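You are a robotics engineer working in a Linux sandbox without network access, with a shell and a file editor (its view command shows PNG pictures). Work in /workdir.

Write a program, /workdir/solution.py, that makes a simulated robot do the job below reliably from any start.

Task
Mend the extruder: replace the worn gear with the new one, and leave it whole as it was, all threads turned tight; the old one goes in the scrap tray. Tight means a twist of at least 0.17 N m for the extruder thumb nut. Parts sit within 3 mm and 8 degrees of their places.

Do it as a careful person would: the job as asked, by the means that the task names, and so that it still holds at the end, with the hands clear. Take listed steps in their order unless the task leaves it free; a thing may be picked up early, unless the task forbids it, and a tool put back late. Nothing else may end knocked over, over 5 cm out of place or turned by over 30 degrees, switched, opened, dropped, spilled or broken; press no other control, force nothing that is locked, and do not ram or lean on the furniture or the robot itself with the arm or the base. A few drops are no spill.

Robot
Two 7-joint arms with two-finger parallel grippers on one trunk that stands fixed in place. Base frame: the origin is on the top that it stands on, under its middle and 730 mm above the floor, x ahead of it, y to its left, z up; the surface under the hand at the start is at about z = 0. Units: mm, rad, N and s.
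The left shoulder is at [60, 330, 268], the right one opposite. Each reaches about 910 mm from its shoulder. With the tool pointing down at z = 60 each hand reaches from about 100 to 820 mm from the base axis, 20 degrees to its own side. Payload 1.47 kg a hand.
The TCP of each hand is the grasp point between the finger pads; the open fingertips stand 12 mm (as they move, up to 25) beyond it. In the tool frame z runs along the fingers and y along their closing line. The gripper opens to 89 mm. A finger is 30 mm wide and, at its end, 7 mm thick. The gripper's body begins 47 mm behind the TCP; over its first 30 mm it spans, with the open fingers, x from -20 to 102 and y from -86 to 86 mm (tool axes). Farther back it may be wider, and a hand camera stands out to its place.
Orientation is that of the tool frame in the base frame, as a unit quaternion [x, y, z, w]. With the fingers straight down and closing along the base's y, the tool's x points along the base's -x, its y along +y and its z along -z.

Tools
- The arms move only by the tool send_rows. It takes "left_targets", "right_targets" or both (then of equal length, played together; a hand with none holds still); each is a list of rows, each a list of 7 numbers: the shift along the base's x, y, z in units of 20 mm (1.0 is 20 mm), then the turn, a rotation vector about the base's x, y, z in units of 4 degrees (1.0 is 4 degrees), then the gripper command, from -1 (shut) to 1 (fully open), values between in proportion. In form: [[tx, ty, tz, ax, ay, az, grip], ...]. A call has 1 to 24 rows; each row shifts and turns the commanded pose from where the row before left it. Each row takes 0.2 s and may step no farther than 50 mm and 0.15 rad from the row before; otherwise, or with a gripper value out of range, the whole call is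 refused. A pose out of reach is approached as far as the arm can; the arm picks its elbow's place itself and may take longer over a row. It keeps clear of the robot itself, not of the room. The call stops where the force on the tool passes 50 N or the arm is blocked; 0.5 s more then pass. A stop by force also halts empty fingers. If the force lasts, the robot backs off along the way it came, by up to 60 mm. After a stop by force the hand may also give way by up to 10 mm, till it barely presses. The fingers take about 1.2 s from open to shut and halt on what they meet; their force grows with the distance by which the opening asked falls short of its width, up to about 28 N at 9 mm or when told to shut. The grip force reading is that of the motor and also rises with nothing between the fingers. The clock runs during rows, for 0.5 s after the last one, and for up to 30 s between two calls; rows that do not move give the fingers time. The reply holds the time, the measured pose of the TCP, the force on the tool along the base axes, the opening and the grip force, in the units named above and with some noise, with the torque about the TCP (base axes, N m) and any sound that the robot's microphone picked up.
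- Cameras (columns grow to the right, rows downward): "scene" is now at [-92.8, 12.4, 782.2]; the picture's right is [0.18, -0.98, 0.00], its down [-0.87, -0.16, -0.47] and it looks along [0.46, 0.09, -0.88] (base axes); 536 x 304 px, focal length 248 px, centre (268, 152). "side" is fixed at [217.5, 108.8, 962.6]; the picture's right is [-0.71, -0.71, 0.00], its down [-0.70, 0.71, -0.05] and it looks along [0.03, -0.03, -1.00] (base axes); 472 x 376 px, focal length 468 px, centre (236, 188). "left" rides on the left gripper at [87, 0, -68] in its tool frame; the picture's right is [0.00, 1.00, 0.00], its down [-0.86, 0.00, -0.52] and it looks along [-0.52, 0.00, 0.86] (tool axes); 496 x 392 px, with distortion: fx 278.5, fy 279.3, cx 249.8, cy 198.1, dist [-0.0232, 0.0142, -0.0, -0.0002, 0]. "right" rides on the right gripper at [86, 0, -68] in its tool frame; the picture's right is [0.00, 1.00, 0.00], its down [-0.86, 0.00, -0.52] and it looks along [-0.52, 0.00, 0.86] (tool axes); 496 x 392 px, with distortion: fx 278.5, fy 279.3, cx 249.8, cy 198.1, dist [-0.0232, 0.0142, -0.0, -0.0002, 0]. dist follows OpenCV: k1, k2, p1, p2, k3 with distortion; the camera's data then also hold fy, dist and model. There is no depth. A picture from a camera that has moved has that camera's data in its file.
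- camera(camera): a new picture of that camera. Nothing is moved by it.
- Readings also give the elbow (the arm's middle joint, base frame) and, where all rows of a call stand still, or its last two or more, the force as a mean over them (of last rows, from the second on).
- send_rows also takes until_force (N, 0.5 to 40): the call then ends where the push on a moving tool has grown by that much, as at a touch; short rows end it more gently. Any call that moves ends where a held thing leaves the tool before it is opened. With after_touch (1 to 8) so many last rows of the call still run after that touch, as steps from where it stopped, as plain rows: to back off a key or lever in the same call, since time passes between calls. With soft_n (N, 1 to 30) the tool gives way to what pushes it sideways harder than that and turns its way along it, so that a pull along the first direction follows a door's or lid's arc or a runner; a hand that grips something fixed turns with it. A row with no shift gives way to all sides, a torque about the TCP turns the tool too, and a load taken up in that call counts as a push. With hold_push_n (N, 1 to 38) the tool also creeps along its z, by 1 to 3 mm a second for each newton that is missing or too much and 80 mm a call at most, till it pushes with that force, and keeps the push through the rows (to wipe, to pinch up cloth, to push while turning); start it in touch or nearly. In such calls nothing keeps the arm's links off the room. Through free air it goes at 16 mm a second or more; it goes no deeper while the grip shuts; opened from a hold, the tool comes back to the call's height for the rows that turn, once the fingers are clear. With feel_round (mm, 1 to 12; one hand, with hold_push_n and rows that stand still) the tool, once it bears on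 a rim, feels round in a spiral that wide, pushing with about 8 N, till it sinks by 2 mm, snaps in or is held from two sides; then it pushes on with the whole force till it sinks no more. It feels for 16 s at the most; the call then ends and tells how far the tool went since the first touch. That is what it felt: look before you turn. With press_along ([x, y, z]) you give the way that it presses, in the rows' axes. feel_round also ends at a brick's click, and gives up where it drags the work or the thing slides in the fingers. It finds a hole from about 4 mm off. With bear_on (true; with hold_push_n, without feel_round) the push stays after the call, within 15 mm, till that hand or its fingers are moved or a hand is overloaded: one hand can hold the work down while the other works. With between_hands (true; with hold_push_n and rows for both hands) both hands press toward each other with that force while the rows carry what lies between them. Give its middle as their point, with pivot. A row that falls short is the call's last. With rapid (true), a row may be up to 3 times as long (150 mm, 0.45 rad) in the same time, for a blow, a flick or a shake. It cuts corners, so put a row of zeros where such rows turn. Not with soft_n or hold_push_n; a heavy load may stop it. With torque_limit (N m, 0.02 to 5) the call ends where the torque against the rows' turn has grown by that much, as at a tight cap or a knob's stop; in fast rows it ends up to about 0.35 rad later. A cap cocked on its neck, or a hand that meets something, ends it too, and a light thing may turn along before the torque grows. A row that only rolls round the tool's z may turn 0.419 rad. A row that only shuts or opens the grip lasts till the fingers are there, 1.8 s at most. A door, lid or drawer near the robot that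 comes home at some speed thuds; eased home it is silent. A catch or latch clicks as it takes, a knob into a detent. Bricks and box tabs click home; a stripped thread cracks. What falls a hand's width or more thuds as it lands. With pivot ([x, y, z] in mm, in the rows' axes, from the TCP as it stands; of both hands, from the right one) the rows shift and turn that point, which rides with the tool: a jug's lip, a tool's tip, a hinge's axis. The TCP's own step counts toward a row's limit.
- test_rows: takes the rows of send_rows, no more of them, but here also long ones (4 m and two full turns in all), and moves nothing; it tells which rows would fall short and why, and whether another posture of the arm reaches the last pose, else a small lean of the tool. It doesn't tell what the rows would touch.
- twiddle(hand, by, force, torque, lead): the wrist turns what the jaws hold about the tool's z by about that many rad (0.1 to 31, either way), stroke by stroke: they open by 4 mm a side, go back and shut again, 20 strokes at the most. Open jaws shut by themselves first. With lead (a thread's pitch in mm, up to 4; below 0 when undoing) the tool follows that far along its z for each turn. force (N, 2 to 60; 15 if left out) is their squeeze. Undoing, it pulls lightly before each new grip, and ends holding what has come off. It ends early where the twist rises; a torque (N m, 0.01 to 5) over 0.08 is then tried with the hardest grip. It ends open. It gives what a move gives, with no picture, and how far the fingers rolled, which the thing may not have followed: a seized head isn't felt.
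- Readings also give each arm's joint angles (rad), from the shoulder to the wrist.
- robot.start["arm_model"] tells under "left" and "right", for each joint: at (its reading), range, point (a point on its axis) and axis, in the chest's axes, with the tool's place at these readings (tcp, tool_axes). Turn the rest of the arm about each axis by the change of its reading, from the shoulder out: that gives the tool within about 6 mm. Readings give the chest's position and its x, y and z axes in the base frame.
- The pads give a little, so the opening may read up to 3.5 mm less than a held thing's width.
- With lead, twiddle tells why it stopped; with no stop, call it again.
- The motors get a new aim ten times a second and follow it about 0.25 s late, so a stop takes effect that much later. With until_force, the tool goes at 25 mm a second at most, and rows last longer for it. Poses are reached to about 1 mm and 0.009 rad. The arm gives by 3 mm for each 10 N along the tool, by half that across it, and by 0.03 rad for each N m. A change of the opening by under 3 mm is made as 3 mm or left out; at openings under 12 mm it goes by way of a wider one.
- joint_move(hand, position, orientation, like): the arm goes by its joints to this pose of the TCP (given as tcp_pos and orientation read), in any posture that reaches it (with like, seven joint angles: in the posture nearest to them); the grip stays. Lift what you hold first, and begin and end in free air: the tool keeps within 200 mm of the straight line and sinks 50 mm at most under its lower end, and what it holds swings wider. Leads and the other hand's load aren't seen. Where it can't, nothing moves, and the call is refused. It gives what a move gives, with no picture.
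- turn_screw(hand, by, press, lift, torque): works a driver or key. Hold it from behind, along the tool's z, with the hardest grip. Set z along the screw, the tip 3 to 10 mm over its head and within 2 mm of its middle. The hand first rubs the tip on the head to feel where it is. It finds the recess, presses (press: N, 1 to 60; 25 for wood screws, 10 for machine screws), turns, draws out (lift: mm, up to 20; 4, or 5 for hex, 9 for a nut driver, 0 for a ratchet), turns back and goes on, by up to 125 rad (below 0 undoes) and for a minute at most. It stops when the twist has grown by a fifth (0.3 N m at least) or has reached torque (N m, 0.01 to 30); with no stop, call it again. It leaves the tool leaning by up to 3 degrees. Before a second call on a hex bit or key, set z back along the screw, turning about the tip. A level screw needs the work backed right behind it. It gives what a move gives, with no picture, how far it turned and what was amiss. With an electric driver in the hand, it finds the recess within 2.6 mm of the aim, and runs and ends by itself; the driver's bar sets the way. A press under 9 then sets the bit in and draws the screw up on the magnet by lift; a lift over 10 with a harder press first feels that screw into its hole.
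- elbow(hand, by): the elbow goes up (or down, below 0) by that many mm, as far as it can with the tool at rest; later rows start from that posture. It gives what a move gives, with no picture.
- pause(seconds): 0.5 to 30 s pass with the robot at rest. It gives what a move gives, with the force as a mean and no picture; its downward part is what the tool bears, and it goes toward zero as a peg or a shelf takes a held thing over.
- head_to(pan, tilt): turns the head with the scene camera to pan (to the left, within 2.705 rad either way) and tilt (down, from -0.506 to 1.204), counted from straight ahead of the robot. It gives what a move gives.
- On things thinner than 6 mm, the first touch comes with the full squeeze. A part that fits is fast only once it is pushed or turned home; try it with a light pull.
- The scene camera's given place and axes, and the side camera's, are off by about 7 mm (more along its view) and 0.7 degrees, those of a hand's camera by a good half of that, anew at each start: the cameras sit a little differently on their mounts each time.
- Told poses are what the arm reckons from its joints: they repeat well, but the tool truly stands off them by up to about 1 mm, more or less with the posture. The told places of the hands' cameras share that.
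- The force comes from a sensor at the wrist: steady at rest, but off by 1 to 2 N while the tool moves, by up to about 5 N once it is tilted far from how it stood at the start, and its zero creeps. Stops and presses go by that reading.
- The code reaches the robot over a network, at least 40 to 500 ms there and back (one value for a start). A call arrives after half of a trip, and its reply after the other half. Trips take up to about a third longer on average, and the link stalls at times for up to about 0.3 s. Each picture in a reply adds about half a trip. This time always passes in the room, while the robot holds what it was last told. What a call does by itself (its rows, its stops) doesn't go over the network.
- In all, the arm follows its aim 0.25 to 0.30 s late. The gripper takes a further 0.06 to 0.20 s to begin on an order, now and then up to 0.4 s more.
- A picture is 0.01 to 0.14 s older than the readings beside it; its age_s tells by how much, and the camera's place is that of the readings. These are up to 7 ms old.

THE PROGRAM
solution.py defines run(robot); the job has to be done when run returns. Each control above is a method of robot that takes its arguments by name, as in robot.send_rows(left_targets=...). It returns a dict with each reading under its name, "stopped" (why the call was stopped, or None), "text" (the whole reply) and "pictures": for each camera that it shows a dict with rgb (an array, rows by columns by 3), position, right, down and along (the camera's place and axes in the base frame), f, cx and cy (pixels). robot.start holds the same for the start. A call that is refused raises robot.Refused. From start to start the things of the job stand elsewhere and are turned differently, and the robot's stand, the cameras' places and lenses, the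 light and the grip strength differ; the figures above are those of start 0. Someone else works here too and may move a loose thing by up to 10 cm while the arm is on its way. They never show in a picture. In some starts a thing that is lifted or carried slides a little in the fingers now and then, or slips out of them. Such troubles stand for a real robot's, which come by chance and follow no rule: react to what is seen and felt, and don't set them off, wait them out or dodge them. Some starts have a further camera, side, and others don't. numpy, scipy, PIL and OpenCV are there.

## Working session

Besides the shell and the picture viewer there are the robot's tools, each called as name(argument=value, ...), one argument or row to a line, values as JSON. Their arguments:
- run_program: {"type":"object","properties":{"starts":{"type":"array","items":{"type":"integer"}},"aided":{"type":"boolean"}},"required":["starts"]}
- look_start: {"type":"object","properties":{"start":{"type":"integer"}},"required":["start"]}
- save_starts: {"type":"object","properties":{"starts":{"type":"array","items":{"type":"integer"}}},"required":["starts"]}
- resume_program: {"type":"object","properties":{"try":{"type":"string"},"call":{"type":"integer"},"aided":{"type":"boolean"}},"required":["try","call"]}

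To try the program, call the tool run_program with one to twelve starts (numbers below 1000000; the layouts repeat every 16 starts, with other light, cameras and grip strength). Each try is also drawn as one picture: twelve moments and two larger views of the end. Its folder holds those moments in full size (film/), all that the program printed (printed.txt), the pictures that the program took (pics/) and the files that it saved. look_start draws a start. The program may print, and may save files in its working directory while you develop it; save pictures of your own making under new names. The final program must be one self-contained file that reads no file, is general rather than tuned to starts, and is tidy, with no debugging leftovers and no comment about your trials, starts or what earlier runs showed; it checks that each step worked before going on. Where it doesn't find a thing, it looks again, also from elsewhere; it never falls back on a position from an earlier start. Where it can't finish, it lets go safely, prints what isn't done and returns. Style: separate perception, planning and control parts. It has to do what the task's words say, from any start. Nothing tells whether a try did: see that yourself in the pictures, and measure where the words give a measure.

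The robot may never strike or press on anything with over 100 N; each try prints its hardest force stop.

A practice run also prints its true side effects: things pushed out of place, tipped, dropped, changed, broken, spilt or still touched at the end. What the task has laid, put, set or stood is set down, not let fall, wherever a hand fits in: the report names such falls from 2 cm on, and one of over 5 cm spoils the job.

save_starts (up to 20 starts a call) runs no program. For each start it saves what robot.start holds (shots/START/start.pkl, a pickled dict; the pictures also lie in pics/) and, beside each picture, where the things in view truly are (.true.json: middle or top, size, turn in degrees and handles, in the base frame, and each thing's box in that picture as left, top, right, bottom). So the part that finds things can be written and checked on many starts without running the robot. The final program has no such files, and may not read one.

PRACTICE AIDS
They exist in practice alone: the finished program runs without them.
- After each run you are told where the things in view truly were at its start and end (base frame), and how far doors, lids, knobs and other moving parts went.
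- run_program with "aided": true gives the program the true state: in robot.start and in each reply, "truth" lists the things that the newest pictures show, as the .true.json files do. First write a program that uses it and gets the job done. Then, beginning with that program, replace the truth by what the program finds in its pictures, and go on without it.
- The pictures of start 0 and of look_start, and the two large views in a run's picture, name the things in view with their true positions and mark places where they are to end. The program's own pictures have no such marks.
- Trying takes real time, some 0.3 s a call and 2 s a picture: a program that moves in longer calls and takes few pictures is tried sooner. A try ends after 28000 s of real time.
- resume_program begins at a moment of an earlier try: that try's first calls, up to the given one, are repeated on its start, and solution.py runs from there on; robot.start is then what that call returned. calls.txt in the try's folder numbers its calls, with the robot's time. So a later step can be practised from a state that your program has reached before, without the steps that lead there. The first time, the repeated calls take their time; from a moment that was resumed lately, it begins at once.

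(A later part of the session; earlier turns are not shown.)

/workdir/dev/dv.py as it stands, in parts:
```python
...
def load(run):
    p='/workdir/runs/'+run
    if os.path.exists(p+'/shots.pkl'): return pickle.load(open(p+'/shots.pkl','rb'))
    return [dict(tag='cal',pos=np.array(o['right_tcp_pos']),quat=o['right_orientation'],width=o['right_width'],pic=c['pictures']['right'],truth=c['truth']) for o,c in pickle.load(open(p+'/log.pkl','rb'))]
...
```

View /workdir/m1.png

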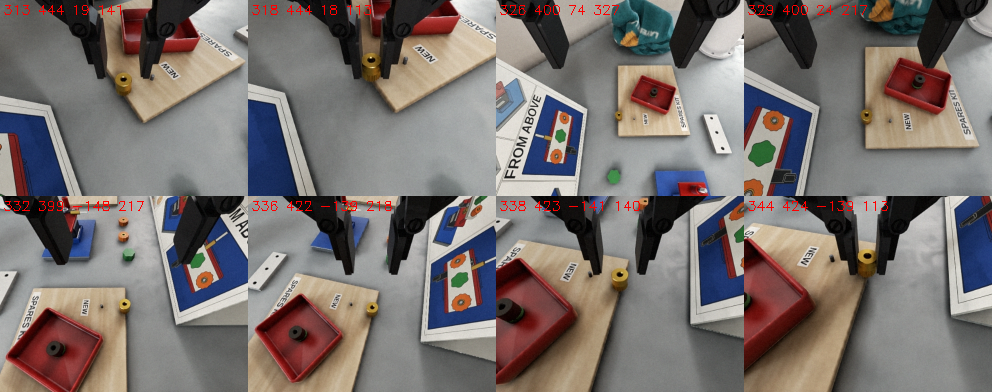

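run_program(
  starts=[64,67,73,77,91,85,87,94,92,86,95,81],
)

```text
start 64: the program ran to its end; ended at 870 s after 605 calls; force stops 0; side effects: none; picture: runs/023_start64/film.png
truly, at the start (base frame, mm): extruder motor middle [279.0, 127.0, 50.0], turned -90.0 degrees; new gear middle [335.0, -52.0, 19.0], turned 71.0 degrees; extruder cover middle [279.0, 127.0, 84.0], turned -90.0 degrees; extruder thumb nut middle [279.0, 163.0, 94.0], turned -90.0 degrees; extruder thumb nut middle [279.0, 91.0, 94.0], turned -90.0 degrees; shaft spinner middle [279.0, 127.0, 98.0], turned -90.0 degrees; scrap top [402.0, -144.0, 13.0], turned -68.0 degrees; extruder leaflet middle [579.0, 127.0, 133.0], turned -90.0 degrees; fixings kit board middle [298.0, 378.0, 10.0], turned -90.0 degrees; scrap tray middle [402.0, -144.0, 20.0], turned -68.0 degrees; spares kit board middle [318.0, -123.0, 9.0], turned -90.0 degrees; orange cloth middle [299.0, 609.0, 13.0], its own corners [[205.0, 715.0, 1.0], [213.0, 515.0, 1.0], [399.0, 520.0, 1.0], [372.0, 700.0, 8.0]], 40% lying open
truly, at the end (base frame, mm): extruder motor middle [277.0, 127.0, 50.0], turned -90.0 degrees; new gear middle [277.0, 127.0, 68.0], turned 113.0 degrees; extruder cover middle [277.0, 127.0, 84.0], turned -90.0 degrees; extruder thumb nut middle [277.0, 163.0, 94.0], turned 22.0 degrees; extruder thumb nut middle [277.0, 91.0, 94.0], turned 8.0 degrees; shaft spinner middle [277.0, 127.0, 98.0], turned -90.0 degrees; worn gear middle [394.0, -147.0, 23.0], turned -150.0 degrees; scrap top [402.0, -144.0, 13.0], turned -68.0 degrees; scrap tray middle [402.0, -144.0, 20.0], turned -68.0 degrees; spares kit board middle [318.0, -123.0, 9.0], turned -90.0 degrees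; orange cloth middle [299.0, 609.0, 13.0], its own corners [[205.0, 715.0, 1.0], [213.0, 515.0, 1.0], [399.0, 520.0, 1.0], [372.0, 700.0, 8.0]], 40% lying open; teal t-shirt middle [317.0, -378.0, 42.0], its own corners (two of the hem, then the upper outer ends) [[222.0, -388.0, 2.0], [338.0, -365.0, 1.0], [222.0, -452.0, 10.0], [240.0, -314.0, 3.0]], the middle of its top edge [401.0, -430.0, 10.0], 11% lying open; extruder leaflet middle [579.0, 127.0, 133.0], turned -90.0 degrees; fixings kit board middle [298.0, 378.0, 10.0], turned -90.0 degrees
Done: find the extruder, the tray and the new gear.
Done: have the new gear standing ready.
Done: take off the spinner.
Done: take off the thumb nut 1.
Done: take off the thumb nut 2.
Done: take off the cover.
Done: put the worn gear in the scrap tray.
Done: fit the new gear.
Setback: the cover slid in the fingers.
Setback: the right hand was stopped on its way (stopped in row 11 (right hand): the held thing left the tool; the commanded pose is now the measured one).
Setback: the cover slid in the fingers.
Done: fit the cover.
The thumb nut 1 is tight at 0.24 N m.
Done: fit the thumb nut 1.
The thumb nut 2 is tight at 0.27 N m.
Done: fit the thumb nut 2.
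Done: fit the spinner.
Done: see that the worn gear is still in the tray.
The extruder is mended.

start 67: the program ran to its end; ended at 898 s after 494 calls; force stops 0; side effects: none; picture: runs/023_start67/film.png
truly, at the start (base frame, mm): extruder motor middle [279.0, 142.0, 50.0], turned -85.0 degrees; new gear middle [393.0, -148.0, 19.0], turned -163.0 degrees; extruder cover middle [279.0, 142.0, 84.0], turned -85.0 degrees; extruder thumb nut middle [276.0, 178.0, 94.0], turned -85.0 degrees; extruder thumb nut middle [282.0, 106.0, 94.0], turned -85.0 degrees; shaft spinner middle [279.0, 142.0, 98.0], turned -85.0 degrees; scrap top [302.0, -105.0, 13.0], turned 7.0 degrees; scrap tray middle [302.0, -105.0, 20.0], turned 7.0 degrees; spares kit board middle [326.0, -119.0, 9.0], turned -94.0 degrees; fixings kit board middle [300.0, 377.0, 10.0], turned -59.0 degrees; extruder leaflet middle [578.0, 170.0, 133.0], turned -85.0 degrees; orange cloth middle [299.0, 609.0, 13.0], its own corners [[205.0, 715.0, 1.0], [213.0, 515.0, 1.0], [399.0, 520.0, 1.0], [372.0, 700.0, 8.0]], 40% lying open
truly, at the end (base frame, mm): extruder motor middle [279.0, 141.0, 50.0], turned -85.0 degrees; new gear middle [279.0, 141.0, 68.0], turned -10.0 degrees; extruder cover middle [279.0, 142.0, 84.0], turned -84.0 degrees; extruder thumb nut middle [275.0, 177.0, 94.0], turned 47.0 degrees; extruder thumb nut middle [282.0, 106.0, 94.0], turned 17.0 degrees; shaft spinner middle [279.0, 141.0, 98.0], turned -84.0 degrees; worn gear middle [301.0, -101.0, 23.0], turned -63.0 degrees; scrap top [302.0, -105.0, 13.0], turned 7.0 degrees; scrap tray middle [302.0, -105.0, 20.0], turned 7.0 degrees; spares kit board middle [326.0, -119.0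, 9.0], turned -94.0 degrees; orange cloth middle [299.0, 609.0, 13.0], its own corners [[205.0, 715.0, 1.0], [213.0, 515.0, 1.0], [399.0, 520.0, 1.0], [372.0, 700.0, 8.0]], 40% lying open; teal t-shirt middle [317.0, -378.0, 42.0], its own corners (two of the hem, then the upper outer ends) [[222.0, -388.0, 2.0], [338.0, -365.0, 1.0], [222.0, -452.0, 10.0], [240.0, -314.0, 3.0]], the middle of its top edge [401.0, -430.0, 10.0], 11% lying open; fixings kit board middle [300.0, 377.0, 10.0], turned -59.0 degrees; extruder leaflet middle [578.0, 170.0, 133.0], turned -85.0 degrees
Done: find the extruder, the tray and the new gear.
Done: have the new gear standing ready.
Done: take off the spinner.
Done: take off the thumb nut 1.
Done: take off the thumb nut 2.
Done: take off the cover.
Setback: the right hand was stopped on its way (stopped in row 5 (right hand): the held thing left the tool; the commanded pose is now the measured one).
Done: put the worn gear in the scrap tray.
Done: fit the new gear.
Done: fit the cover.
The thumb nut 1 is tight at 0.25 N m.
Done: fit the thumb nut 1.
The thumb nut 2 is tight at 0.24 N m.
Done: fit the thumb nut 2.
Done: fit the spinner.
Done: see that the worn gear is still in the tray.
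The extruder is mended.

start 73: the program ran to its end; ended at 663 s after 484 calls; force stops 0; side effects: none; picture: runs/023_start73/film.png
truly, at the start (base frame, mm): extruder motor middle [279.0, 127.0, 50.0], turned -90.0 degrees; new gear middle [311.0, -40.0, 19.0], turned -47.0 degrees; extruder cover middle [279.0, 127.0, 84.0], turned -90.0 degrees; extruder thumb nut middle [279.0, 163.0, 94.0], turned -90.0 degrees; extruder thumb nut middle [279.0, 91.0, 94.0], turned -90.0 degrees; shaft spinner middle [279.0, 127.0, 98.0], turned -90.0 degrees; scrap top [295.0, -117.0, 13.0], turned -47.0 degrees; fixings kit board middle [298.0, 378.0, 10.0], turned -90.0 degrees; scrap tray middle [295.0, -117.0, 20.0], turned -47.0 degrees; extruder leaflet middle [579.0, 127.0, 133.0], turned -90.0 degrees; spares kit board middle [318.0, -123.0, 9.0], turned -90.0 degrees; orange cloth middle [299.0, 609.0, 13.0], its own corners [[205.0, 715.0, 1.0], [213.0, 515.0, 1.0], [399.0, 520.0, 1.0], [372.0, 700.0, 8.0]], 40% lying open; teal t-shirt middle [317.0, -378.0, 42.0], its own corners (two of the hem, then the upper outer ends) [[222.0, -388.0, 2.0], [338.0, -365.0, 1.0], [222.0, -452.0, 10.0], [240.0, -314.0, 3.0]], the middle of its top edge [401.0, -430.0, 10.0], 11% lying open
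truly, at the end (base frame, mm): extruder motor middle [278.0, 127.0, 50.0], turned -89.0 degrees; new gear middle [278.0, 127.0, 68.0], turned -2.0 degrees; extruder cover middle [278.0, 127.0, 84.0], turned -89.0 degrees; extruder thumb nut middle [277.0, 163.0, 94.0], turned -122.0 degrees; extruder thumb nut middle [278.0, 91.0, 94.0], turned 132.0 degrees; shaft spinner middle [278.0, 127.0, 98.0], turned -89.0 degrees; worn gear middle [294.0, -118.0, 23.0], turned -120.0 degrees; scrap top [295.0, -117.0, 13.0], turned -47.0 degrees; scrap tray middle [295.0, -117.0, 20.0], turned -47.0 degrees; spares kit board middle [318.0, -123.0, 9.0], turned -90.0 degrees; orange cloth middle [299.0, 609.0, 13.0], its own corners [[205.0, 715.0, 1.0], [213.0, 515.0, 1.0], [399.0, 520.0, 1.0], [372.0, 700.0, 8.0]], 40% lying open; teal t-shirt middle [317.0, -378.0, 42.0], its own corners (two of the hem, then the upper outer ends) [[222.0, -388.0, 2.0], [338.0, -365.0, 1.0], [222.0, -452.0, 10.0], [240.0, -314.0, 3.0]], the middle of its top edge [401.0, -430.0, 10.0], 11% lying open; fixings kit board middle [298.0, 378.0, 10.0], turned -90.0 degrees; extruder leaflet middle [579.0, 127.0, 133.0], turned -90.0 degrees
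Done: find the extruder, the tray and the new gear.
Done: have the new gear standing ready.
Done: take off the spinner.
Done: take off the thumb nut 1.
Done: take off the thumb nut 2.
Done: take off the cover.
Done: put the worn gear in the scrap tray.
Done: fit the new gear.
Done: fit the cover.
The thumb nut 1 is tight at 0.28 N m.
Done: fit the thumb nut 1.
The thumb nut 2 is tight at 0.24 N m.
Done: fit the thumb nut 2.
Done: fit the spinner.
Done: see that the worn gear is still in the tray.
The extruder is mended.

start 77: the program ran to its end; ended at 885 s after 511 calls; force stops 0; side effects: none; picture: runs/023_start77/film.png
truly, at the start (base frame, mm): extruder motor middle [279.0, 127.0, 50.0], turned -90.0 degrees; new gear middle [337.0, 4.0, 10.0], turned -24.0 degrees; extruder cover middle [279.0, 127.0, 84.0], turned -90.0 degrees; extruder thumb nut middle [279.0, 163.0, 94.0], turned -90.0 degrees; extruder thumb nut middle [279.0, 91.0, 94.0], turned -90.0 degrees; shaft spinner middle [279.0, 127.0, 98.0], turned -90.0 degrees; scrap top [397.0, -146.0, 13.0], turned 101.0 degrees; extruder leaflet middle [579.0, 127.0, 133.0], turned -90.0 degrees; scrap tray middle [397.0, -146.0, 20.0], turned 101.0 degrees; fixings kit board middle [298.0, 378.0, 10.0], turned -90.0 degrees; spares kit board middle [318.0, -123.0, 9.0], turned -90.0 degrees; orange cloth middle [299.0, 609.0, 13.0], its own corners [[205.0, 715.0, 1.0], [213.0, 515.0, 1.0], [399.0, 520.0, 1.0], [372.0, 700.0, 8.0]], 40% lying open
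truly, at the end (base frame, mm): extruder motor middle [279.0, 127.0, 50.0], turned -90.0 degrees; new gear middle [279.0, 127.0, 68.0], turned 22.0 degrees; extruder cover middle [279.0, 127.0, 84.0], turned -90.0 degrees; extruder thumb nut middle [279.0, 163.0, 94.0], turned -32.0 degrees; extruder thumb nut middle [279.0, 91.0, 94.0], turned -34.0 degrees; shaft spinner middle [279.0, 127.0, 98.0], turned -90.0 degrees; worn gear middle [394.0, -146.0, 23.0], turned -149.0 degrees; scrap top [397.0, -146.0, 13.0], turned 101.0 degrees; scrap tray middle [397.0, -146.0, 20.0], turned 101.0 degrees; spares kit board middle [318.0, -123.0, 9.0], turned -90.0 degrees; orange cloth middle [299.0, 609.0, 13.0], its own corners [[205.0, 715.0, 1.0], [213.0, 515.0, 1.0], [399.0, 520.0, 1.0], [372.0, 700.0, 8.0]], 40% lying open; teal t-shirt middle [317.0, -378.0, 42.0], its own corners (two of the hem, then the upper outer ends) [[222.0, -388.0, 2.0], [338.0, -365.0, 1.0], [222.0, -452.0, 10.0], [240.0, -314.0, 3.0]], the middle of its top edge [401.0, -430.0, 10.0], 11% lying open; extruder leaflet middle [579.0, 127.0, 133.0], turned -90.0 degrees; fixings kit board middle [298.0, 378.0, 10.0], turned -90.0 degrees
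Done: find the extruder, the tray and the new gear.
Done: have the new gear standing ready.
Done: take off the spinner.
Done: take off the thumb nut 1.
Done: take off the thumb nut 2.
Done: take off the cover.
Done: put the worn gear in the scrap tray.
Done: fit the new gear.
Done: fit the cover.
The thumb nut 1 is tight at 0.27 N m.
Done: fit the thumb nut 1.
The thumb nut 2 is tight at 0.25 N m.
Done: fit the thumb nut 2.
Done: fit the spinner.
Done: see that the worn gear is still in the tray.
The extruder is mended.

start 91: the program ran to its end; ended at 848 s after 585 calls; force stops 0; side effects: none; picture: runs/023_start91/film.png
truly, at the start (base frame, mm): extruder motor middle [172.0, 90.0, 50.0], turned -38.0 degrees; new gear middle [431.0, -110.0, 10.0], turned -52.0 degrees; extruder cover middle [172.0, 90.0, 84.0], turned -38.0 degrees; extruder thumb nut middle [143.0, 112.0, 94.0], turned -38.0 degrees; extruder thumb nut middle [200.0, 68.0, 94.0], turned -38.0 degrees; shaft spinner middle [172.0, 90.0, 98.0], turned -38.0 degrees; scrap top [265.0, -74.0, 13.0], turned 159.0 degrees; fixings kit board middle [312.0, 333.0, 10.0], turned -98.0 degrees; scrap tray middle [265.0, -74.0, 20.0], turned 159.0 degrees; spares kit board middle [318.0, -123.0, 9.0], turned -90.0 degrees; extruder leaflet middle [607.0, 110.0, 133.0], turned -93.0 degrees; teal t-shirt middle [317.0, -378.0, 42.0], its own corners (two of the hem, then the upper outer ends) [[222.0, -388.0, 2.0], [338.0, -365.0, 1.0], [222.0, -452.0, 10.0], [240.0, -314.0, 3.0]], the middle of its top edge [401.0, -430.0, 10.0], 11% lying open
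truly, at the end (base frame, mm): extruder motor middle [172.0, 90.0, 50.0], turned -38.0 degrees; new gear middle [172.0, 90.0, 68.0], turned -45.0 degrees; extruder cover middle [171.0, 90.0, 84.0], turned -38.0 degrees; extruder thumb nut middle [143.0, 112.0, 94.0], turned 91.0 degrees; extruder thumb nut middle [200.0, 68.0, 94.0], turned 75.0 degrees; shaft spinner middle [172.0, 90.0, 98.0], turned -43.0 degrees; worn gear middle [284.0, -81.0, 23.0], turned -30.0 degrees; scrap top [265.0, -74.0, 13.0], turned 159.0 degrees; scrap tray middle [265.0, -74.0, 20.0], turned 159.0 degrees; spares kit board middle [318.0, -123.0, 9.0], turned -90.0 degrees; orange cloth middle [299.0, 609.0, 13.0], its own corners [[205.0, 715.0, 1.0], [213.0, 515.0, 1.0], [399.0, 520.0, 1.0], [372.0, 700.0, 8.0]], 40% lying open; teal t-shirt middle [317.0, -378.0, 42.0], its own corners (two of the hem, then the upper outer ends) [[222.0, -388.0, 2.0], [338.0, -365.0, 1.0], [222.0, -452.0, 10.0], [240.0, -314.0, 3.0]], the middle of its top edge [401.0, -430.0, 10.0], 11% lying open; extruder leaflet middle [607.0, 110.0, 133.0], turned -93.0 degrees; fixings kit board middle [312.0, 333.0, 10.0], turned -98.0 degrees
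Done: find the extruder, the tray and the new gear.
Done: have the new gear standing ready.
Done: take off the spinner.
Done: take off the thumb nut 1.
Done: take off the thumb nut 2.
Done: take off the cover.
Done: put the worn gear in the scrap tray.
Done: fit the new gear.
Done: fit the cover.
The thumb nut 1 is tight at 0.28 N m.
Done: fit the thumb nut 1.
The thumb nut 2 is tight at 0.25 N m.
Done: fit the thumb nut 2.
Done: fit the spinner.
Done: see that the worn gear is still in the tray.
The extruder is mended.

start 85: the program ran to its end; ended at 767 s after 557 calls; force stops 0; side effects: none; picture: runs/023_start85/film.png
truly, at the start (base frame, mm): extruder motor middle [279.0, 127.0, 50.0], turned -90.0 degrees; new gear middle [228.0, 11.0, 8.0], turned -166.0 degrees; extruder cover middle [279.0, 127.0, 84.0], turned -90.0 degrees; extruder thumb nut middle [279.0, 163.0, 94.0], turned -90.0 degrees; extruder thumb nut middle [279.0, 91.0, 94.0], turned -90.0 degrees; shaft spinner middle [279.0, 127.0, 98.0], turned -90.0 degrees; scrap top [396.0, -113.0, 13.0], turned -39.0 degrees; scrap tray middle [396.0, -113.0, 20.0], turned -39.0 degrees; spares kit board middle [318.0, -123.0, 9.0], turned -90.0 degrees; fixings kit board middle [288.0, 362.0, 10.0], turned -62.0 degrees; extruder leaflet middle [579.0, 127.0, 133.0], turned -90.0 degrees; orange cloth middle [299.0, 609.0, 13.0], its own corners [[205.0, 715.0, 1.0], [213.0, 515.0, 1.0], [399.0, 520.0, 1.0], [372.0, 700.0, 8.0]], 40% lying open; red parts tray middle [827.0, 502.0, 143.0], turned -135.0 degrees; teal t-shirt middle [317.0, -378.0, 42.0], its own corners (two of the hem, then the upper outer ends) [[222.0, -388.0, 2.0], [338.0, -365.0, 1.0], [222.0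, -452.0, 10.0], [240.0, -314.0, 3.0]], the middle of its top edge [401.0, -430.0, 10.0], 11% lying open; hex key middle [820.0, 622.0, 133.0], turned -135.0 degrees
truly, at the end (base frame, mm): extruder motor middle [278.0, 123.0, 50.0], turned -90.0 degrees; new gear middle [279.0, 123.0, 68.0], turned -143.0 degrees; extruder cover middle [278.0, 124.0, 84.0], turned -90.0 degrees; extruder thumb nut middle [278.0, 159.0, 94.0], turned 166.0 degrees; extruder thumb nut middle [279.0, 87.0, 94.0], turned -5.0 degrees; shaft spinner middle [278.0, 123.0, 98.0], turned -89.0 degrees; worn gear middle [395.0, -115.0, 23.0], turned -120.0 degrees; scrap top [396.0, -113.0, 13.0], turned -38.0 degrees; scrap tray middle [396.0, -113.0, 20.0], turned -38.0 degrees; spares kit board middle [318.0, -123.0, 9.0], turned -90.0 degrees; orange cloth middle [299.0, 609.0, 13.0], its own corners [[205.0, 715.0, 1.0], [213.0, 515.0, 1.0], [399.0, 520.0, 1.0], [372.0, 700.0, 8.0]], 40% lying open; extruder leaflet middle [579.0, 127.0, 133.0], turned -90.0 degrees; teal t-shirt middle [317.0, -378.0, 42.0], its own corners (two of the hem, then the upper outer ends) [[222.0, -388.0, 2.0], [338.0, -365.0, 1.0], [222.0, -452.0, 10.0], [240.0, -314.0, 3.0]], the middle of its top edge [401.0, -430.0, 10.0], 11% lying open; fixings kit board middle [288.0, 362.0, 10.0], turned -62.0 degrees
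Done: find the extruder, the tray and the new gear.
Done: have the new gear standing ready.
Done: take off the spinner.
Done: take off the thumb nut 1.
Done: take off the thumb nut 2.
Done: take off the cover.
Done: put the worn gear in the scrap tray.
Done: fit the new gear.
Done: fit the cover.
The thumb nut 1 is tight at 0.24 N m.
Done: fit the thumb nut 1.
Setback: the thumb nut 2 slid in the fingers.
The thumb nut 2 is tight at 0.27 N m.
Done: fit the thumb nut 2.
Done: fit the spinner.
Done: see that the worn gear is still in the tray.
The extruder is mended.

start 87: the program ran to its end; ended at 884 s after 575 calls; force stops 0; side effects: none; picture: runs/023_start87/film.png
truly, at the start (base frame, mm): extruder motor middle [279.0, 127.0, 50.0], turned -90.0 degrees; new gear middle [253.0, 4.0, 8.0], turned -175.0 degrees; extruder cover middle [279.0, 127.0, 84.0], turned -90.0 degrees; extruder thumb nut middle [279.0, 163.0, 94.0], turned -90.0 degrees; extruder thumb nut middle [279.0, 91.0, 94.0], turned -90.0 degrees; shaft spinner middle [279.0, 127.0, 98.0], turned -90.0 degrees; scrap top [384.0, -104.0, 13.0], turned 116.0 degrees; scrap tray middle [384.0, -104.0, 20.0], turned 116.0 degrees; spares kit board middle [318.0, -123.0, 9.0], turned -90.0 degrees; extruder leaflet middle [579.0, 127.0, 133.0], turned -90.0 degrees; fixings kit board middle [298.0, 378.0, 10.0], turned -90.0 degrees; teal t-shirt middle [317.0, -378.0, 42.0], its own corners (two of the hem, then the upper outer ends) [[222.0, -388.0, 2.0], [338.0, -365.0, 1.0], [222.0, -452.0, 10.0], [240.0, -314.0, 3.0]], the middle of its top edge [401.0, -430.0, 10.0], 11% lying open; red parts tray middle [827.0, 502.0, 143.0], turned -135.0 degrees; orange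 cloth middle [299.0, 609.0, 13.0], its own corners [[205.0, 715.0, 1.0], [213.0, 515.0, 1.0], [399.0, 520.0, 1.0], [372.0, 700.0, 8.0]], 40% lying open; hex key middle [820.0, 622.0, 133.0], turned -135.0 degrees
truly, at the end (base frame, mm): extruder motor middle [278.0, 127.0, 50.0], turned -89.0 degrees; new gear middle [278.0, 127.0, 68.0], turned 143.0 degrees; extruder cover middle [278.0, 127.0, 84.0], turned -89.0 degrees; extruder thumb nut middle [278.0, 163.0, 94.0], turned 39.0 degrees; extruder thumb nut middle [279.0, 91.0, 94.0], turned 130.0 degrees; shaft spinner middle [278.0, 127.0, 98.0], turned -90.0 degrees; worn gear middle [386.0, -109.0, 23.0], turned -156.0 degrees; scrap top [389.0, -107.0, 13.0], turned 112.0 degrees; scrap tray middle [389.0, -107.0, 20.0], turned 112.0 degrees; spares kit board middle [311.0, -126.0, 9.0], turned -91.0 degrees; orange cloth middle [299.0, 609.0, 13.0], its own corners [[205.0, 715.0, 1.0], [213.0, 515.0, 1.0], [399.0, 520.0, 1.0], [372.0, 700.0, 8.0]], 40% lying open; extruder leaflet middle [579.0, 127.0, 133.0], turned -90.0 degrees; teal t-shirt middle [317.0, -378.0, 42.0], its own corners (two of the hem, then the upper outer ends) [[222.0, -388.0, 2.0], [338.0, -365.0, 1.0], [222.0, -452.0, 10.0], [240.0, -314.0, 3.0]], the middle of its top edge [401.0, -430.0, 10.0], 11% lying open; fixings kit board middle [298.0, 378.0, 10.0], turned -90.0 degrees
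Done: find the extruder, the tray and the new gear.
Setback: the new gear did not come to rest where it should.
Done: have the new gear standing ready.
Done: take off the spinner.
Done: take off the thumb nut 1.
Done: take off the thumb nut 2.
Done: take off the cover.
Done: put the worn gear in the scrap tray.
Done: fit the new gear.
Setback: the cover was not where it had been.
Done: fit the cover.
The thumb nut 1 is tight at 0.28 N m.
Done: fit the thumb nut 1.
The thumb nut 2 is tight at 0.25 N m.
Done: fit the thumb nut 2.
Done: fit the spinner.
Done: see that the worn gear is still in the tray.
The extruder is mended.

start 94: the program ran to its end; ended at 858 s after 669 calls; force stops 0; side effects: none; picture: runs/023_start94/film.png
truly, at the start (base frame, mm): extruder motor middle [188.0, 143.0, 50.0], turned -139.0 degrees; new gear middle [200.0, -38.0, 10.0], turned -44.0 degrees; extruder cover middle [188.0, 143.0, 84.0], turned -139.0 degrees; extruder thumb nut middle [215.0, 167.0, 94.0], turned -139.0 degrees; extruder thumb nut middle [161.0, 120.0, 94.0], turned -139.0 degrees; shaft spinner middle [188.0, 143.0, 98.0], turned -139.0 degrees; scrap top [342.0, -109.0, 13.0], turned 57.0 degrees; orange cloth middle [299.0, 609.0, 13.0], its own corners [[205.0, 715.0, 1.0], [213.0, 515.0, 1.0], [399.0, 520.0, 1.0], [372.0, 700.0, 8.0]], 40% lying open; extruder leaflet middle [598.0, 145.0, 133.0], turned -74.0 degrees; fixings kit board middle [298.0, 378.0, 10.0], turned -90.0 degrees; scrap tray middle [342.0, -109.0, 20.0], turned 57.0 degrees; spares kit board middle [318.0, -123.0, 9.0], turned -90.0 degrees; red parts tray middle [827.0, 502.0, 143.0], turned -135.0 degrees; hex key middle [820.0, 622.0, 133.0],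 turned -135.0 degrees
truly, at the end (base frame, mm): extruder motor middle [188.0, 141.0, 50.0], turned -139.0 degrees; new gear middle [189.0, 141.0, 68.0], turned -1.0 degrees; extruder cover middle [189.0, 141.0, 84.0], turned -139.0 degrees; extruder thumb nut middle [215.0, 165.0, 94.0], turned -7.0 degrees; extruder thumb nut middle [161.0, 117.0, 94.0], turned -38.0 degrees; shaft spinner middle [188.0, 141.0, 98.0], turned -131.0 degrees; worn gear middle [339.0, -107.0, 23.0], turned 150.0 degrees; scrap top [342.0, -109.0, 13.0], turned 57.0 degrees; scrap tray middle [342.0, -109.0, 20.0], turned 57.0 degrees; spares kit board middle [318.0, -123.0, 9.0], turned -90.0 degrees; orange cloth middle [299.0, 609.0, 13.0], its own corners [[205.0, 715.0, 1.0], [213.0, 515.0, 1.0], [399.0, 520.0, 1.0], [372.0, 700.0, 8.0]], 40% lying open; teal t-shirt middle [317.0, -378.0, 42.0], its own corners (two of the hem, then the upper outer ends) [[222.0, -388.0, 2.0], [338.0, -365.0, 1.0], [222.0, -452.0, 10.0], [240.0, -314.0, 3.0]], the middle of its top edge [401.0, -430.0, 10.0], 11% lying open; fixings kit board middle [298.0, 378.0, 10.0], turned -90.0 degrees; extruder leaflet middle [598.0, 145.0, 133.0], turned -74.0 degrees
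Done: find the extruder, the tray and the new gear.
Done: have the new gear standing ready.
Done: take off the spinner.
Done: take off the thumb nut 1.
Done: take off the thumb nut 2.
Done: take off the cover.
Done: put the worn gear in the scrap tray.
Done: fit the new gear.
Done: fit the cover.
The thumb nut 1 is tight at 0.24 N m.
Done: fit the thumb nut 1.
The thumb nut 2 is tight at 0.25 N m.
Done: fit the thumb nut 2.
Done: fit the spinner.
Done: see that the worn gear is still in the tray.
The extruder is mended.

start 92: the program ran to its end; ended at 698 s after 517 calls; force stops 0; side effects: none; picture: runs/023_start92/film.png
truly, at the start (base frame, mm): extruder motor middle [279.0, 127.0, 50.0], turned -90.0 degrees; new gear middle [203.0, 1.0, 10.0], turned 116.0 degrees; extruder cover middle [279.0, 127.0, 84.0], turned -90.0 degrees; extruder thumb nut middle [279.0, 163.0, 94.0], turned -90.0 degrees; extruder thumb nut middle [279.0, 91.0, 94.0], turned -90.0 degrees; shaft spinner middle [279.0, 127.0, 98.0], turned -90.0 degrees; scrap top [421.0, -125.0, 11.0], turned 101.0 degrees; extruder leaflet middle [579.0, 127.0, 133.0], turned -90.0 degrees; fixings kit board middle [298.0, 378.0, 10.0], turned -90.0 degrees; scrap tray middle [422.0, -125.0, 17.0], turned 101.0 degrees; spares kit board middle [318.0, -123.0, 9.0], turned -90.0 degrees; teal t-shirt middle [317.0, -378.0, 42.0], its own corners (two of the hem, then the upper outer ends) [[222.0, -388.0, 2.0], [338.0, -365.0, 1.0], [222.0, -452.0, 10.0], [240.0, -314.0, 3.0]], the middle of its top edge [401.0, -430.0, 10.0], 11% lying open
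truly, at the end (base frame, mm): extruder motor middle [278.0, 127.0, 50.0], turned -90.0 degrees; new gear middle [278.0, 127.0, 68.0], turned 66.0 degrees; extruder cover middle [279.0, 127.0, 84.0], turned -90.0 degrees; extruder thumb nut middle [278.0, 163.0, 94.0], turned 148.0 degrees; extruder thumb nut middle [278.0, 91.0, 94.0], turned -155.0 degrees; shaft spinner middle [278.0, 127.0, 98.0], turned -92.0 degrees; worn gear middle [441.0, -152.0, 18.0], turned -102.0 degrees; scrap top [429.0, -128.0, 9.0], turned 93.0 degrees; scrap tray middle [430.0, -128.0, 16.0], turned 93.0 degrees; spares kit board middle [318.0, -123.0, 9.0], turned -90.0 degrees; orange cloth middle [299.0, 609.0, 13.0], its own corners [[205.0, 715.0, 1.0], [213.0, 515.0, 1.0], [399.0, 520.0, 1.0], [372.0, 700.0, 8.0]], 40% lying open; extruder leaflet middle [579.0, 127.0, 133.0], turned -90.0 degrees; teal t-shirt middle [317.0, -378.0, 42.0], its own corners (two of the hem, then the upper outer ends) [[222.0, -388.0, 2.0], [338.0, -365.0, 1.0], [222.0, -452.0, 10.0], [240.0, -314.0, 3.0]], the middle of its top edge [401.0, -430.0, 10.0], 11% lying open; fixings kit board middle [298.0, 378.0, 10.0], turned -90.0 degrees
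Done: find the extruder, the tray and the new gear.
Done: have the new gear standing ready.
Done: take off the spinner.
Done: take off the thumb nut 1.
Done: take off the thumb nut 2.
Done: take off the cover.
Done: put the worn gear in the scrap tray.
Done: fit the new gear.
Done: fit the cover.
The thumb nut 1 is tight at 0.24 N m.
Done: fit the thumb nut 1.
The thumb nut 2 is tight at 0.24 N m.
Done: fit the thumb nut 2.
Done: fit the spinner.
Done: see that the worn gear is still in the tray.
The extruder is mended.

start 86: the program ran to its end; ended at 799 s after 529 calls; force stops 0; side effects: none; picture: runs/023_start86/film.png
truly, at the start (base frame, mm): extruder motor middle [151.0, 51.0, 50.0], turned -73.0 degrees; new gear middle [244.0, -21.0, 19.0], turned 26.0 degrees; extruder cover middle [151.0, 51.0, 84.0], turned -73.0 degrees; extruder thumb nut middle [140.0, 85.0, 94.0], turned -73.0 degrees; extruder thumb nut middle [161.0, 16.0, 94.0], turned -73.0 degrees; shaft spinner middle [151.0, 51.0, 98.0], turned -73.0 degrees; scrap top [313.0, -82.0, 13.0], turned -48.0 degrees; spares kit board middle [318.0, -123.0, 9.0], turned -90.0 degrees; scrap tray middle [313.0, -82.0, 20.0], turned -48.0 degrees; extruder leaflet middle [607.0, 123.0, 133.0], turned -108.0 degrees; fixings kit board middle [315.0, 355.0, 10.0], turned -91.0 degrees; teal t-shirt middle [317.0, -378.0, 42.0], its own corners (two of the hem, then the upper outer ends) [[222.0, -388.0, 2.0], [338.0, -365.0, 1.0], [222.0, -452.0, 10.0], [240.0, -314.0, 3.0]], the middle of its top edge [401.0, -430.0, 10.0], 11% lying open
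truly, at the end (base frame, mm): extruder motor middle [149.0, 49.0, 50.0], turned -71.0 degrees; new gear middle [149.0, 49.0, 68.0], turned 30.0 degrees; extruder cover middle [150.0, 49.0, 84.0], turned -71.0 degrees; extruder thumb nut middle [138.0, 83.0, 94.0], turned 57.0 degrees; extruder thumb nut middle [161.0, 15.0, 94.0], turned 42.0 degrees; shaft spinner middle [149.0, 49.0, 98.0], turned -74.0 degrees; worn gear middle [310.0, -85.0, 23.0], turned -120.0 degrees; scrap top [313.0, -82.0, 13.0], turned -48.0 degrees; scrap tray middle [313.0, -82.0, 20.0], turned -48.0 degrees; spares kit board middle [318.0, -123.0, 9.0], turned -90.0 degrees; orange cloth middle [299.0, 609.0, 13.0], its own corners [[205.0, 715.0, 1.0], [213.0, 515.0, 1.0], [399.0, 520.0, 1.0], [372.0, 700.0, 8.0]], 40% lying open; teal t-shirt middle [317.0, -378.0, 42.0], its own corners (two of the hem, then the upper outer ends) [[222.0, -388.0, 2.0], [338.0, -365.0, 1.0], [222.0, -452.0, 10.0], [240.0, -314.0, 3.0]], the middle of its top edge [401.0, -430.0, 10.0], 11% lying open; extruder leaflet middle [607.0, 123.0, 133.0], turned -108.0 degrees; fixings kit board middle [315.0, 355.0, 10.0], turned -91.0 degrees
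Done: find the extruder, the tray and the new gear.
Done: have the new gear standing ready.
Done: take off the spinner.
Done: take off the thumb nut 1.
Done: take off the thumb nut 2.
Done: take off the cover.
Done: put the worn gear in the scrap tray.
Done: fit the new gear.
Done: fit the cover.
The thumb nut 1 is tight at 0.24 N m.
Done: fit the thumb nut 1.
Setback: the thumb nut 2 was not where it had been.
The thumb nut 2 is tight at 0.24 N m.
Done: fit the thumb nut 2.
Done: fit the spinner.
Done: see that the worn gear is still in the tray.
The extruder is mended.

start 95: the program ran to its end; ended at 1052 s after 657 calls; force stops 0; side effects: none; picture: runs/023_start95/film.png
truly, at the start (base frame, mm): extruder motor middle [157.0, 77.0, 50.0], turned -47.0 degrees; new gear middle [401.0, -71.0, 19.0], turned 75.0 degrees; extruder cover middle [157.0, 77.0, 84.0], turned -47.0 degrees; extruder thumb nut middle [133.0, 103.0, 94.0], turned -47.0 degrees; extruder thumb nut middle [182.0, 50.0, 94.0], turned -47.0 degrees; shaft spinner middle [157.0, 77.0, 98.0], turned -47.0 degrees; scrap top [337.0, -142.0, 13.0], turned 38.0 degrees; scrap tray middle [337.0, -142.0, 20.0], turned 38.0 degrees; spares kit board middle [318.0, -123.0, 9.0], turned -90.0 degrees; fixings kit board middle [286.0, 262.0, 10.0], turned -92.0 degrees; extruder leaflet middle [625.0, 88.0, 133.0], turned -90.0 degrees; teal t-shirt middle [317.0, -378.0, 42.0], its own corners (two of the hem, then the upper outer ends) [[222.0, -388.0, 2.0], [338.0, -365.0, 1.0], [222.0, -452.0, 10.0], [240.0, -314.0, 3.0]], the middle of its top edge [401.0, -430.0, 10.0], 11% lying open
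truly, at the end (base frame, mm): extruder motor middle [157.0, 77.0, 50.0], turned -48.0 degrees; new gear middle [157.0, 77.0, 68.0], turned 91.0 degrees; extruder cover middle [156.0, 77.0, 84.0], turned -48.0 degrees; extruder thumb nut middle [133.0, 103.0, 94.0], turned 141.0 degrees; extruder thumb nut middle [181.0, 50.0, 94.0], turned 62.0 degrees; shaft spinner middle [157.0, 77.0, 98.0], turned -43.0 degrees; worn gear middle [341.0, -145.0, 23.0], turned -60.0 degrees; scrap top [337.0, -142.0, 13.0], turned 38.0 degrees; scrap tray middle [337.0, -142.0, 20.0], turned 38.0 degrees; spares kit board middle [318.0, -123.0, 9.0], turned -90.0 degrees; orange cloth middle [299.0, 609.0, 13.0], its own corners [[205.0, 715.0, 1.0], [213.0, 515.0, 1.0], [399.0, 520.0, 1.0], [372.0, 700.0, 8.0]], 40% lying open; teal t-shirt middle [317.0, -378.0, 42.0], its own corners (two of the hem, then the upper outer ends) [[222.0, -388.0, 2.0], [338.0, -365.0, 1.0], [222.0, -452.0, 10.0], [240.0, -314.0, 3.0]], the middle of its top edge [401.0, -430.0, 10.0], 11% lying open; extruder leaflet middle [625.0, 88.0, 133.0], turned -90.0 degrees
Done: find the extruder, the tray and the new gear.
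Done: have the new gear standing ready.
Done: take off the spinner.
Done: take off the thumb nut 1.
Done: take off the thumb nut 2.
Done: take off the cover.
Done: put the worn gear in the scrap tray.
Done: fit the new gear.
Setback: the right hand was stopped on its way (stopped in row 8 (right hand): the held thing left the tool; the commanded pose is now the measured one).
Setback: the right hand was stopped on its way (stopped in row 4 (right hand): the held thing left the tool; the commanded pose is now the measured one).
Done: fit the cover.
The thumb nut 1 is tight at 0.24 N m.
Done: fit the thumb nut 1.
Setback: the thumb nut 2 slid in the fingers.
The thumb nut 2 is tight at 0.26 N m.
Done: fit the thumb nut 2.
Setback: the spinner was not where it had been.
Done: fit the spinner.
Done: see that the worn gear is still in the tray.
The extruder is mended.

start 81: the program ran to its end; ended at 897 s after 487 calls; force stops 0; side effects: none; picture: runs/023_start81/film.png
truly, at the start (base frame, mm): extruder motor middle [279.0, 127.0, 50.0], turned -90.0 degrees; new gear middle [401.0, -57.0, 19.0], turned 178.0 degrees; extruder cover middle [279.0, 127.0, 84.0], turned -90.0 degrees; extruder thumb nut middle [279.0, 163.0, 94.0], turned -90.0 degrees; extruder thumb nut middle [279.0, 91.0, 94.0], turned -90.0 degrees; shaft spinner middle [279.0, 127.0, 98.0], turned -90.0 degrees; scrap top [310.0, -119.0, 13.0], turned -26.0 degrees; scrap tray middle [310.0, -119.0, 20.0], turned -26.0 degrees; spares kit board middle [318.0, -123.0, 9.0], turned -90.0 degrees; fixings kit board middle [298.0, 378.0, 10.0], turned -90.0 degrees; extruder leaflet middle [579.0, 127.0, 133.0], turned -90.0 degrees; orange cloth middle [299.0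, 609.0, 13.0], its own corners [[205.0, 715.0, 1.0], [213.0, 515.0, 1.0], [399.0, 520.0, 1.0], [372.0, 700.0, 8.0]], 40% lying open; teal t-shirt middle [317.0, -378.0, 42.0], its own corners (two of the hem, then the upper outer ends) [[222.0, -388.0, 2.0], [338.0, -365.0, 1.0], [222.0, -452.0, 10.0], [240.0, -314.0, 3.0]], the middle of its top edge [401.0, -430.0, 10.0], 11% lying open
truly, at the end (base frame, mm): extruder motor middle [281.0, 123.0, 50.0], turned -91.0 degrees; new gear middle [280.0, 123.0, 68.0], turned -158.0 degrees; extruder cover middle [281.0, 123.0, 84.0], turned -91.0 degrees; extruder thumb nut middle [281.0, 159.0, 94.0], turned -126.0 degrees; extruder thumb nut middle [280.0, 87.0, 94.0], turned -51.0 degrees; shaft spinner middle [280.0, 123.0, 98.0], turned -93.0 degrees; worn gear middle [308.0, -122.0, 23.0], turned -119.0 degrees; scrap top [310.0, -119.0, 13.0], turned -26.0 degrees; scrap tray middle [310.0, -119.0, 20.0], turned -26.0 degrees; spares kit board middle [318.0, -123.0, 9.0], turned -90.0 degrees; orange cloth middle [299.0, 609.0, 13.0], its own corners [[205.0, 715.0, 1.0], [213.0, 515.0, 1.0], [399.0, 520.0, 1.0], [372.0, 700.0, 8.0]], 40% lying open; teal t-shirt middle [317.0, -378.0, 42.0], its own corners (two of the hem, then the upper outer ends) [[222.0, -388.0, 2.0], [338.0, -365.0, 1.0], [222.0, -452.0, 10.0], [240.0, -314.0, 3.0]], the middle of its top edge [401.0, -430.0, 10.0], 11% lying open; fixings kit board middle [298.0, 378.0, 10.0], turned -90.0 degrees; extruder leaflet middle [579.0, 127.0, 133.0], turned -90.0 degrees
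Done: find the extruder, the tray and the new gear.
Done: have the new gear standing ready.
Done: take off the spinner.
Done: take off the thumb nut 1.
Done: take off the thumb nut 2.
Done: take off the cover.
Done: put the worn gear in the scrap tray.
Done: fit the new gear.
Done: fit the cover.
The thumb nut 1 is tight at 0.25 N m.
Done: fit the thumb nut 1.
The thumb nut 2 is tight at 0.25 N m.
Done: fit the thumb nut 2.
Done: fit the spinner.
Done: see that the worn gear is still in the tray.
The extruder is mended.
```

```bash
cd /workdir; python3 - <<'E'
import cv2,glob,numpy as np,json
ims=[]
for f in sorted(glob.glob('/workdir/runs/023_start87/pics/*_right.png'))[10:22]:
    im=cv2.rotate(cv2.imread(f),cv2.ROTATE_180); im=cv2.resize(im,(310,245),interpolation=cv2.INTER_AREA); j=json.load(open(f[:-3]+'json'))
    cv2.putText(im,f.split('/')[-1][:3]+' %d %d %d'%tuple(j['position']),(3,14),0,0.45,(0,0,255),1); ims.append(im)
cv2.imwrite('/workdir/m1.png',np.vstack([np.hstack(ims[i:i+4]) for i in range(0,12,4)]))
E
sed -n 50,85p runs/023_start87/calls.txt | tr '\n' ';'; ls runs/023_start87/film
```

```text
50 60.5 s send_rows;51 61.2 s test_rows;52 63.4 s send_rows;53 64.8 s send_rows;54 66.9 s send_rows;55 68.4 s send_rows;56 69.8 s send_rows;57 72.7 s elbow;58 74.2 s send_rows;59 75.3 s send_rows;60 77.9 s send_rows;61 78.6 s test_rows;62 80.0 s send_rows;63 82.8 s elbow;64 84.3 s send_rows;65 85.8 s send_rows;66 87.2 s send_rows;67 88.6 s send_rows;68 90.0 s send_rows;69 91.5 s send_rows;70 92.6 s send_rows;71 94.2 s send_rows;72 97.3 s send_rows;73 98.7 s send_rows;74 100.3 s send_rows;75 100.6 s camera;76 102.6 s send_rows;77 104.4 s send_rows;78 104.8 s test_rows;79 106.2 s send_rows;80 107.6 s send_rows;81 109.0 s send_rows;82 110.4 s send_rows;83 110.7 s camera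;84 111.3 s test_rows;85 112.9 s send_rows;00_0s.png
01_35s.png
02_73s.png
03_109s.png
04_151s.png
05_211s.png
06_295s.png
07_413s.png
08_566s.png
09_663s.png
10_778s.png
11_884s.png
```

View /workdir/m1.png

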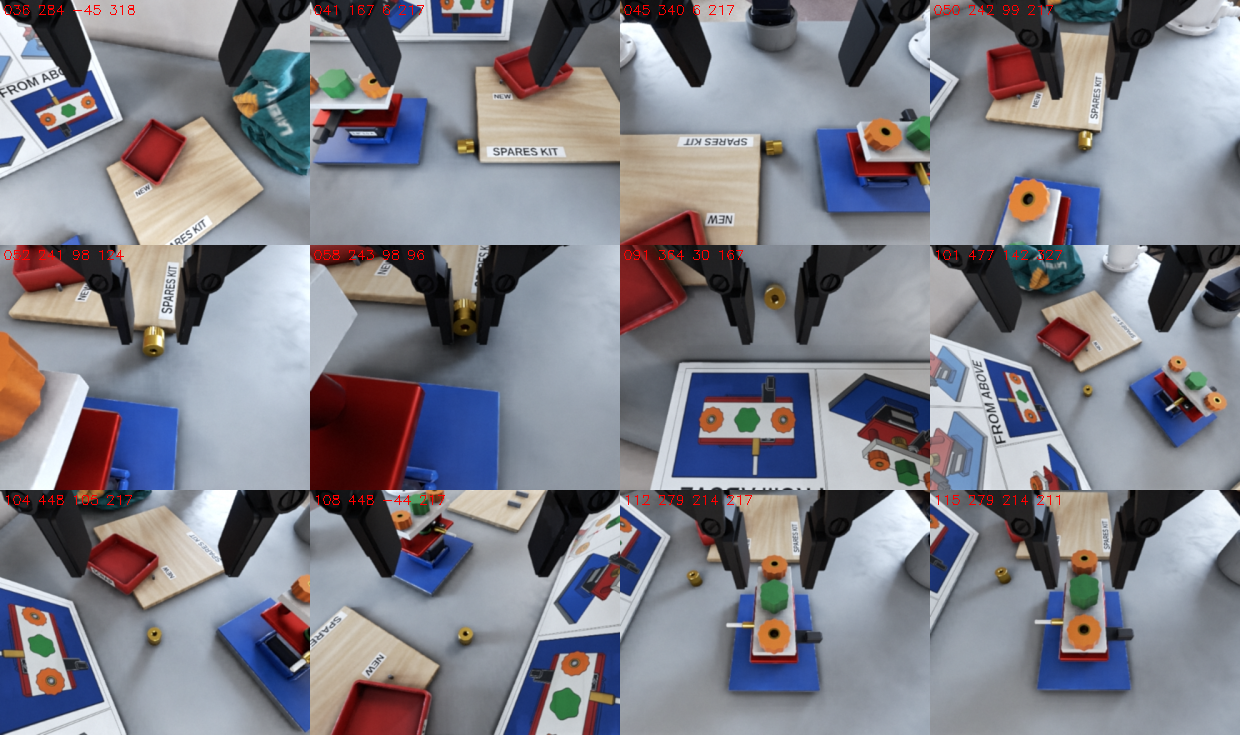

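```bash
cd /workdir; python3 - <<'E'
import cv2,numpy as np
ims=[cv2.imread('/workdir/runs/023_start87/film/'+n) for n in ('01_35s.png','02_73s.png','03_109s.png','11_884s.png')]
ims=[cv2.resize(i,(640,380)) for i in ims]
cv2.imwrite('/workdir/m1.png',np.vstack([np.hstack(ims[:2]),np.hstack(ims[2:])]))
E
sed -n 56,64p runs/023_start87/calls.txt | cut -c1-60 | tr '\n' ';'; grep -n "set_down new" -B8 -A5 runs/017_start39/log.txt | head -24 | cut -c1-175
```

```text
56 69.8 s send_rows;57 72.7 s elbow;58 74.2 s send_rows;59 75.3 s send_rows;60 77.9 s send_rows;61 78.6 s test_rows;62 80.0 s send_rows;63 82.8 s elbow;64 84.3 s send_rows;73-  53   51.4 > r 3 [111.3 61.2 0. ] r-7  = [361.8 75.3 150.3] y-91 l0.3 q-28 F [-0.1 -0.1 -0.3] T0.00 w16.7 
74-  54   53.4 > r 3 [37.1 20.4 0. ] r1  = [399.2 95.2 150.1] y-90 l7.4 q-33 F [ 0.2 0.3 -0.7] T0.00 w16.7 
75-  55   54.7 > r 3 [0. 0. 0.] r-0  = [399.1 93.9 149.5] y-90 l30.0 q-63 F [ 1.4 1. -1.4] T0.11 w16.7 
76-  56   55.9 > r 3 [0. 0. 0.] r-0  = [399.2 94.5 151.1] y-90 l52.8 q-95 F [ 2. 0. -1.7] T0.24 w16.7 
77-  57   57.7 ! elbow right [ -7. 15. 53. 131. 87. 25. -127.] right hand out of reach, approached as far as the arm can: row 1
78-  58   58.8 > r 2 [ 0.4 -0.5 -0.1] r-0  = [400.5 93.9 149.5] y-90 l68.2 q-150 F [ 2.8 -0.1 -2.2] T0.39 w16.7 
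79-  58   58.8 travel r [399.9 94.7 28.3] y-90 l68 cost 95 +5 of 133 q [-12. 20. 51.] sw -97
80-  59   60.3 > r 4 [ 0. 0. -99.7] r0  = [400.6 94. 50.6] y-90 l68.2 q-168 F [ 2.9 -0.2 -2.1] T0.41 w16.7 
81:  59   60.3 * set_down new gear held rise 0.00 TRUE [401. 109. 34.] y-159 t22
82-  60   63.1 > r 14 [ -0.7 0.7 -34. ] r0 {'until': 3.0} = [400.1 94.6 28.5] y-90 l68.2 q-171 F [ 3.2 -0.2 -1.4] T0.42 w16.7 stopped in row 11: touch;
83-  60   63.1 height 0.2 off [ 0.2 -0.1]
84-  61   64.3 > r 1 [0. 0. 0.] r0  = [400. 94.6 28.5] y-90 l68.2 q-171 F [ 2.8 -0.3 -1.6] T0.41 w29.7 
85-  62   65.8 > r 4 [ 0. 0. 35.] r0  = [399.7 94.3 63. ] y-90 l68.1 q-166 F [ 3.1 -0.2 -1.8] T0.44 w29.7 
86-  63   65.8 look 15
```

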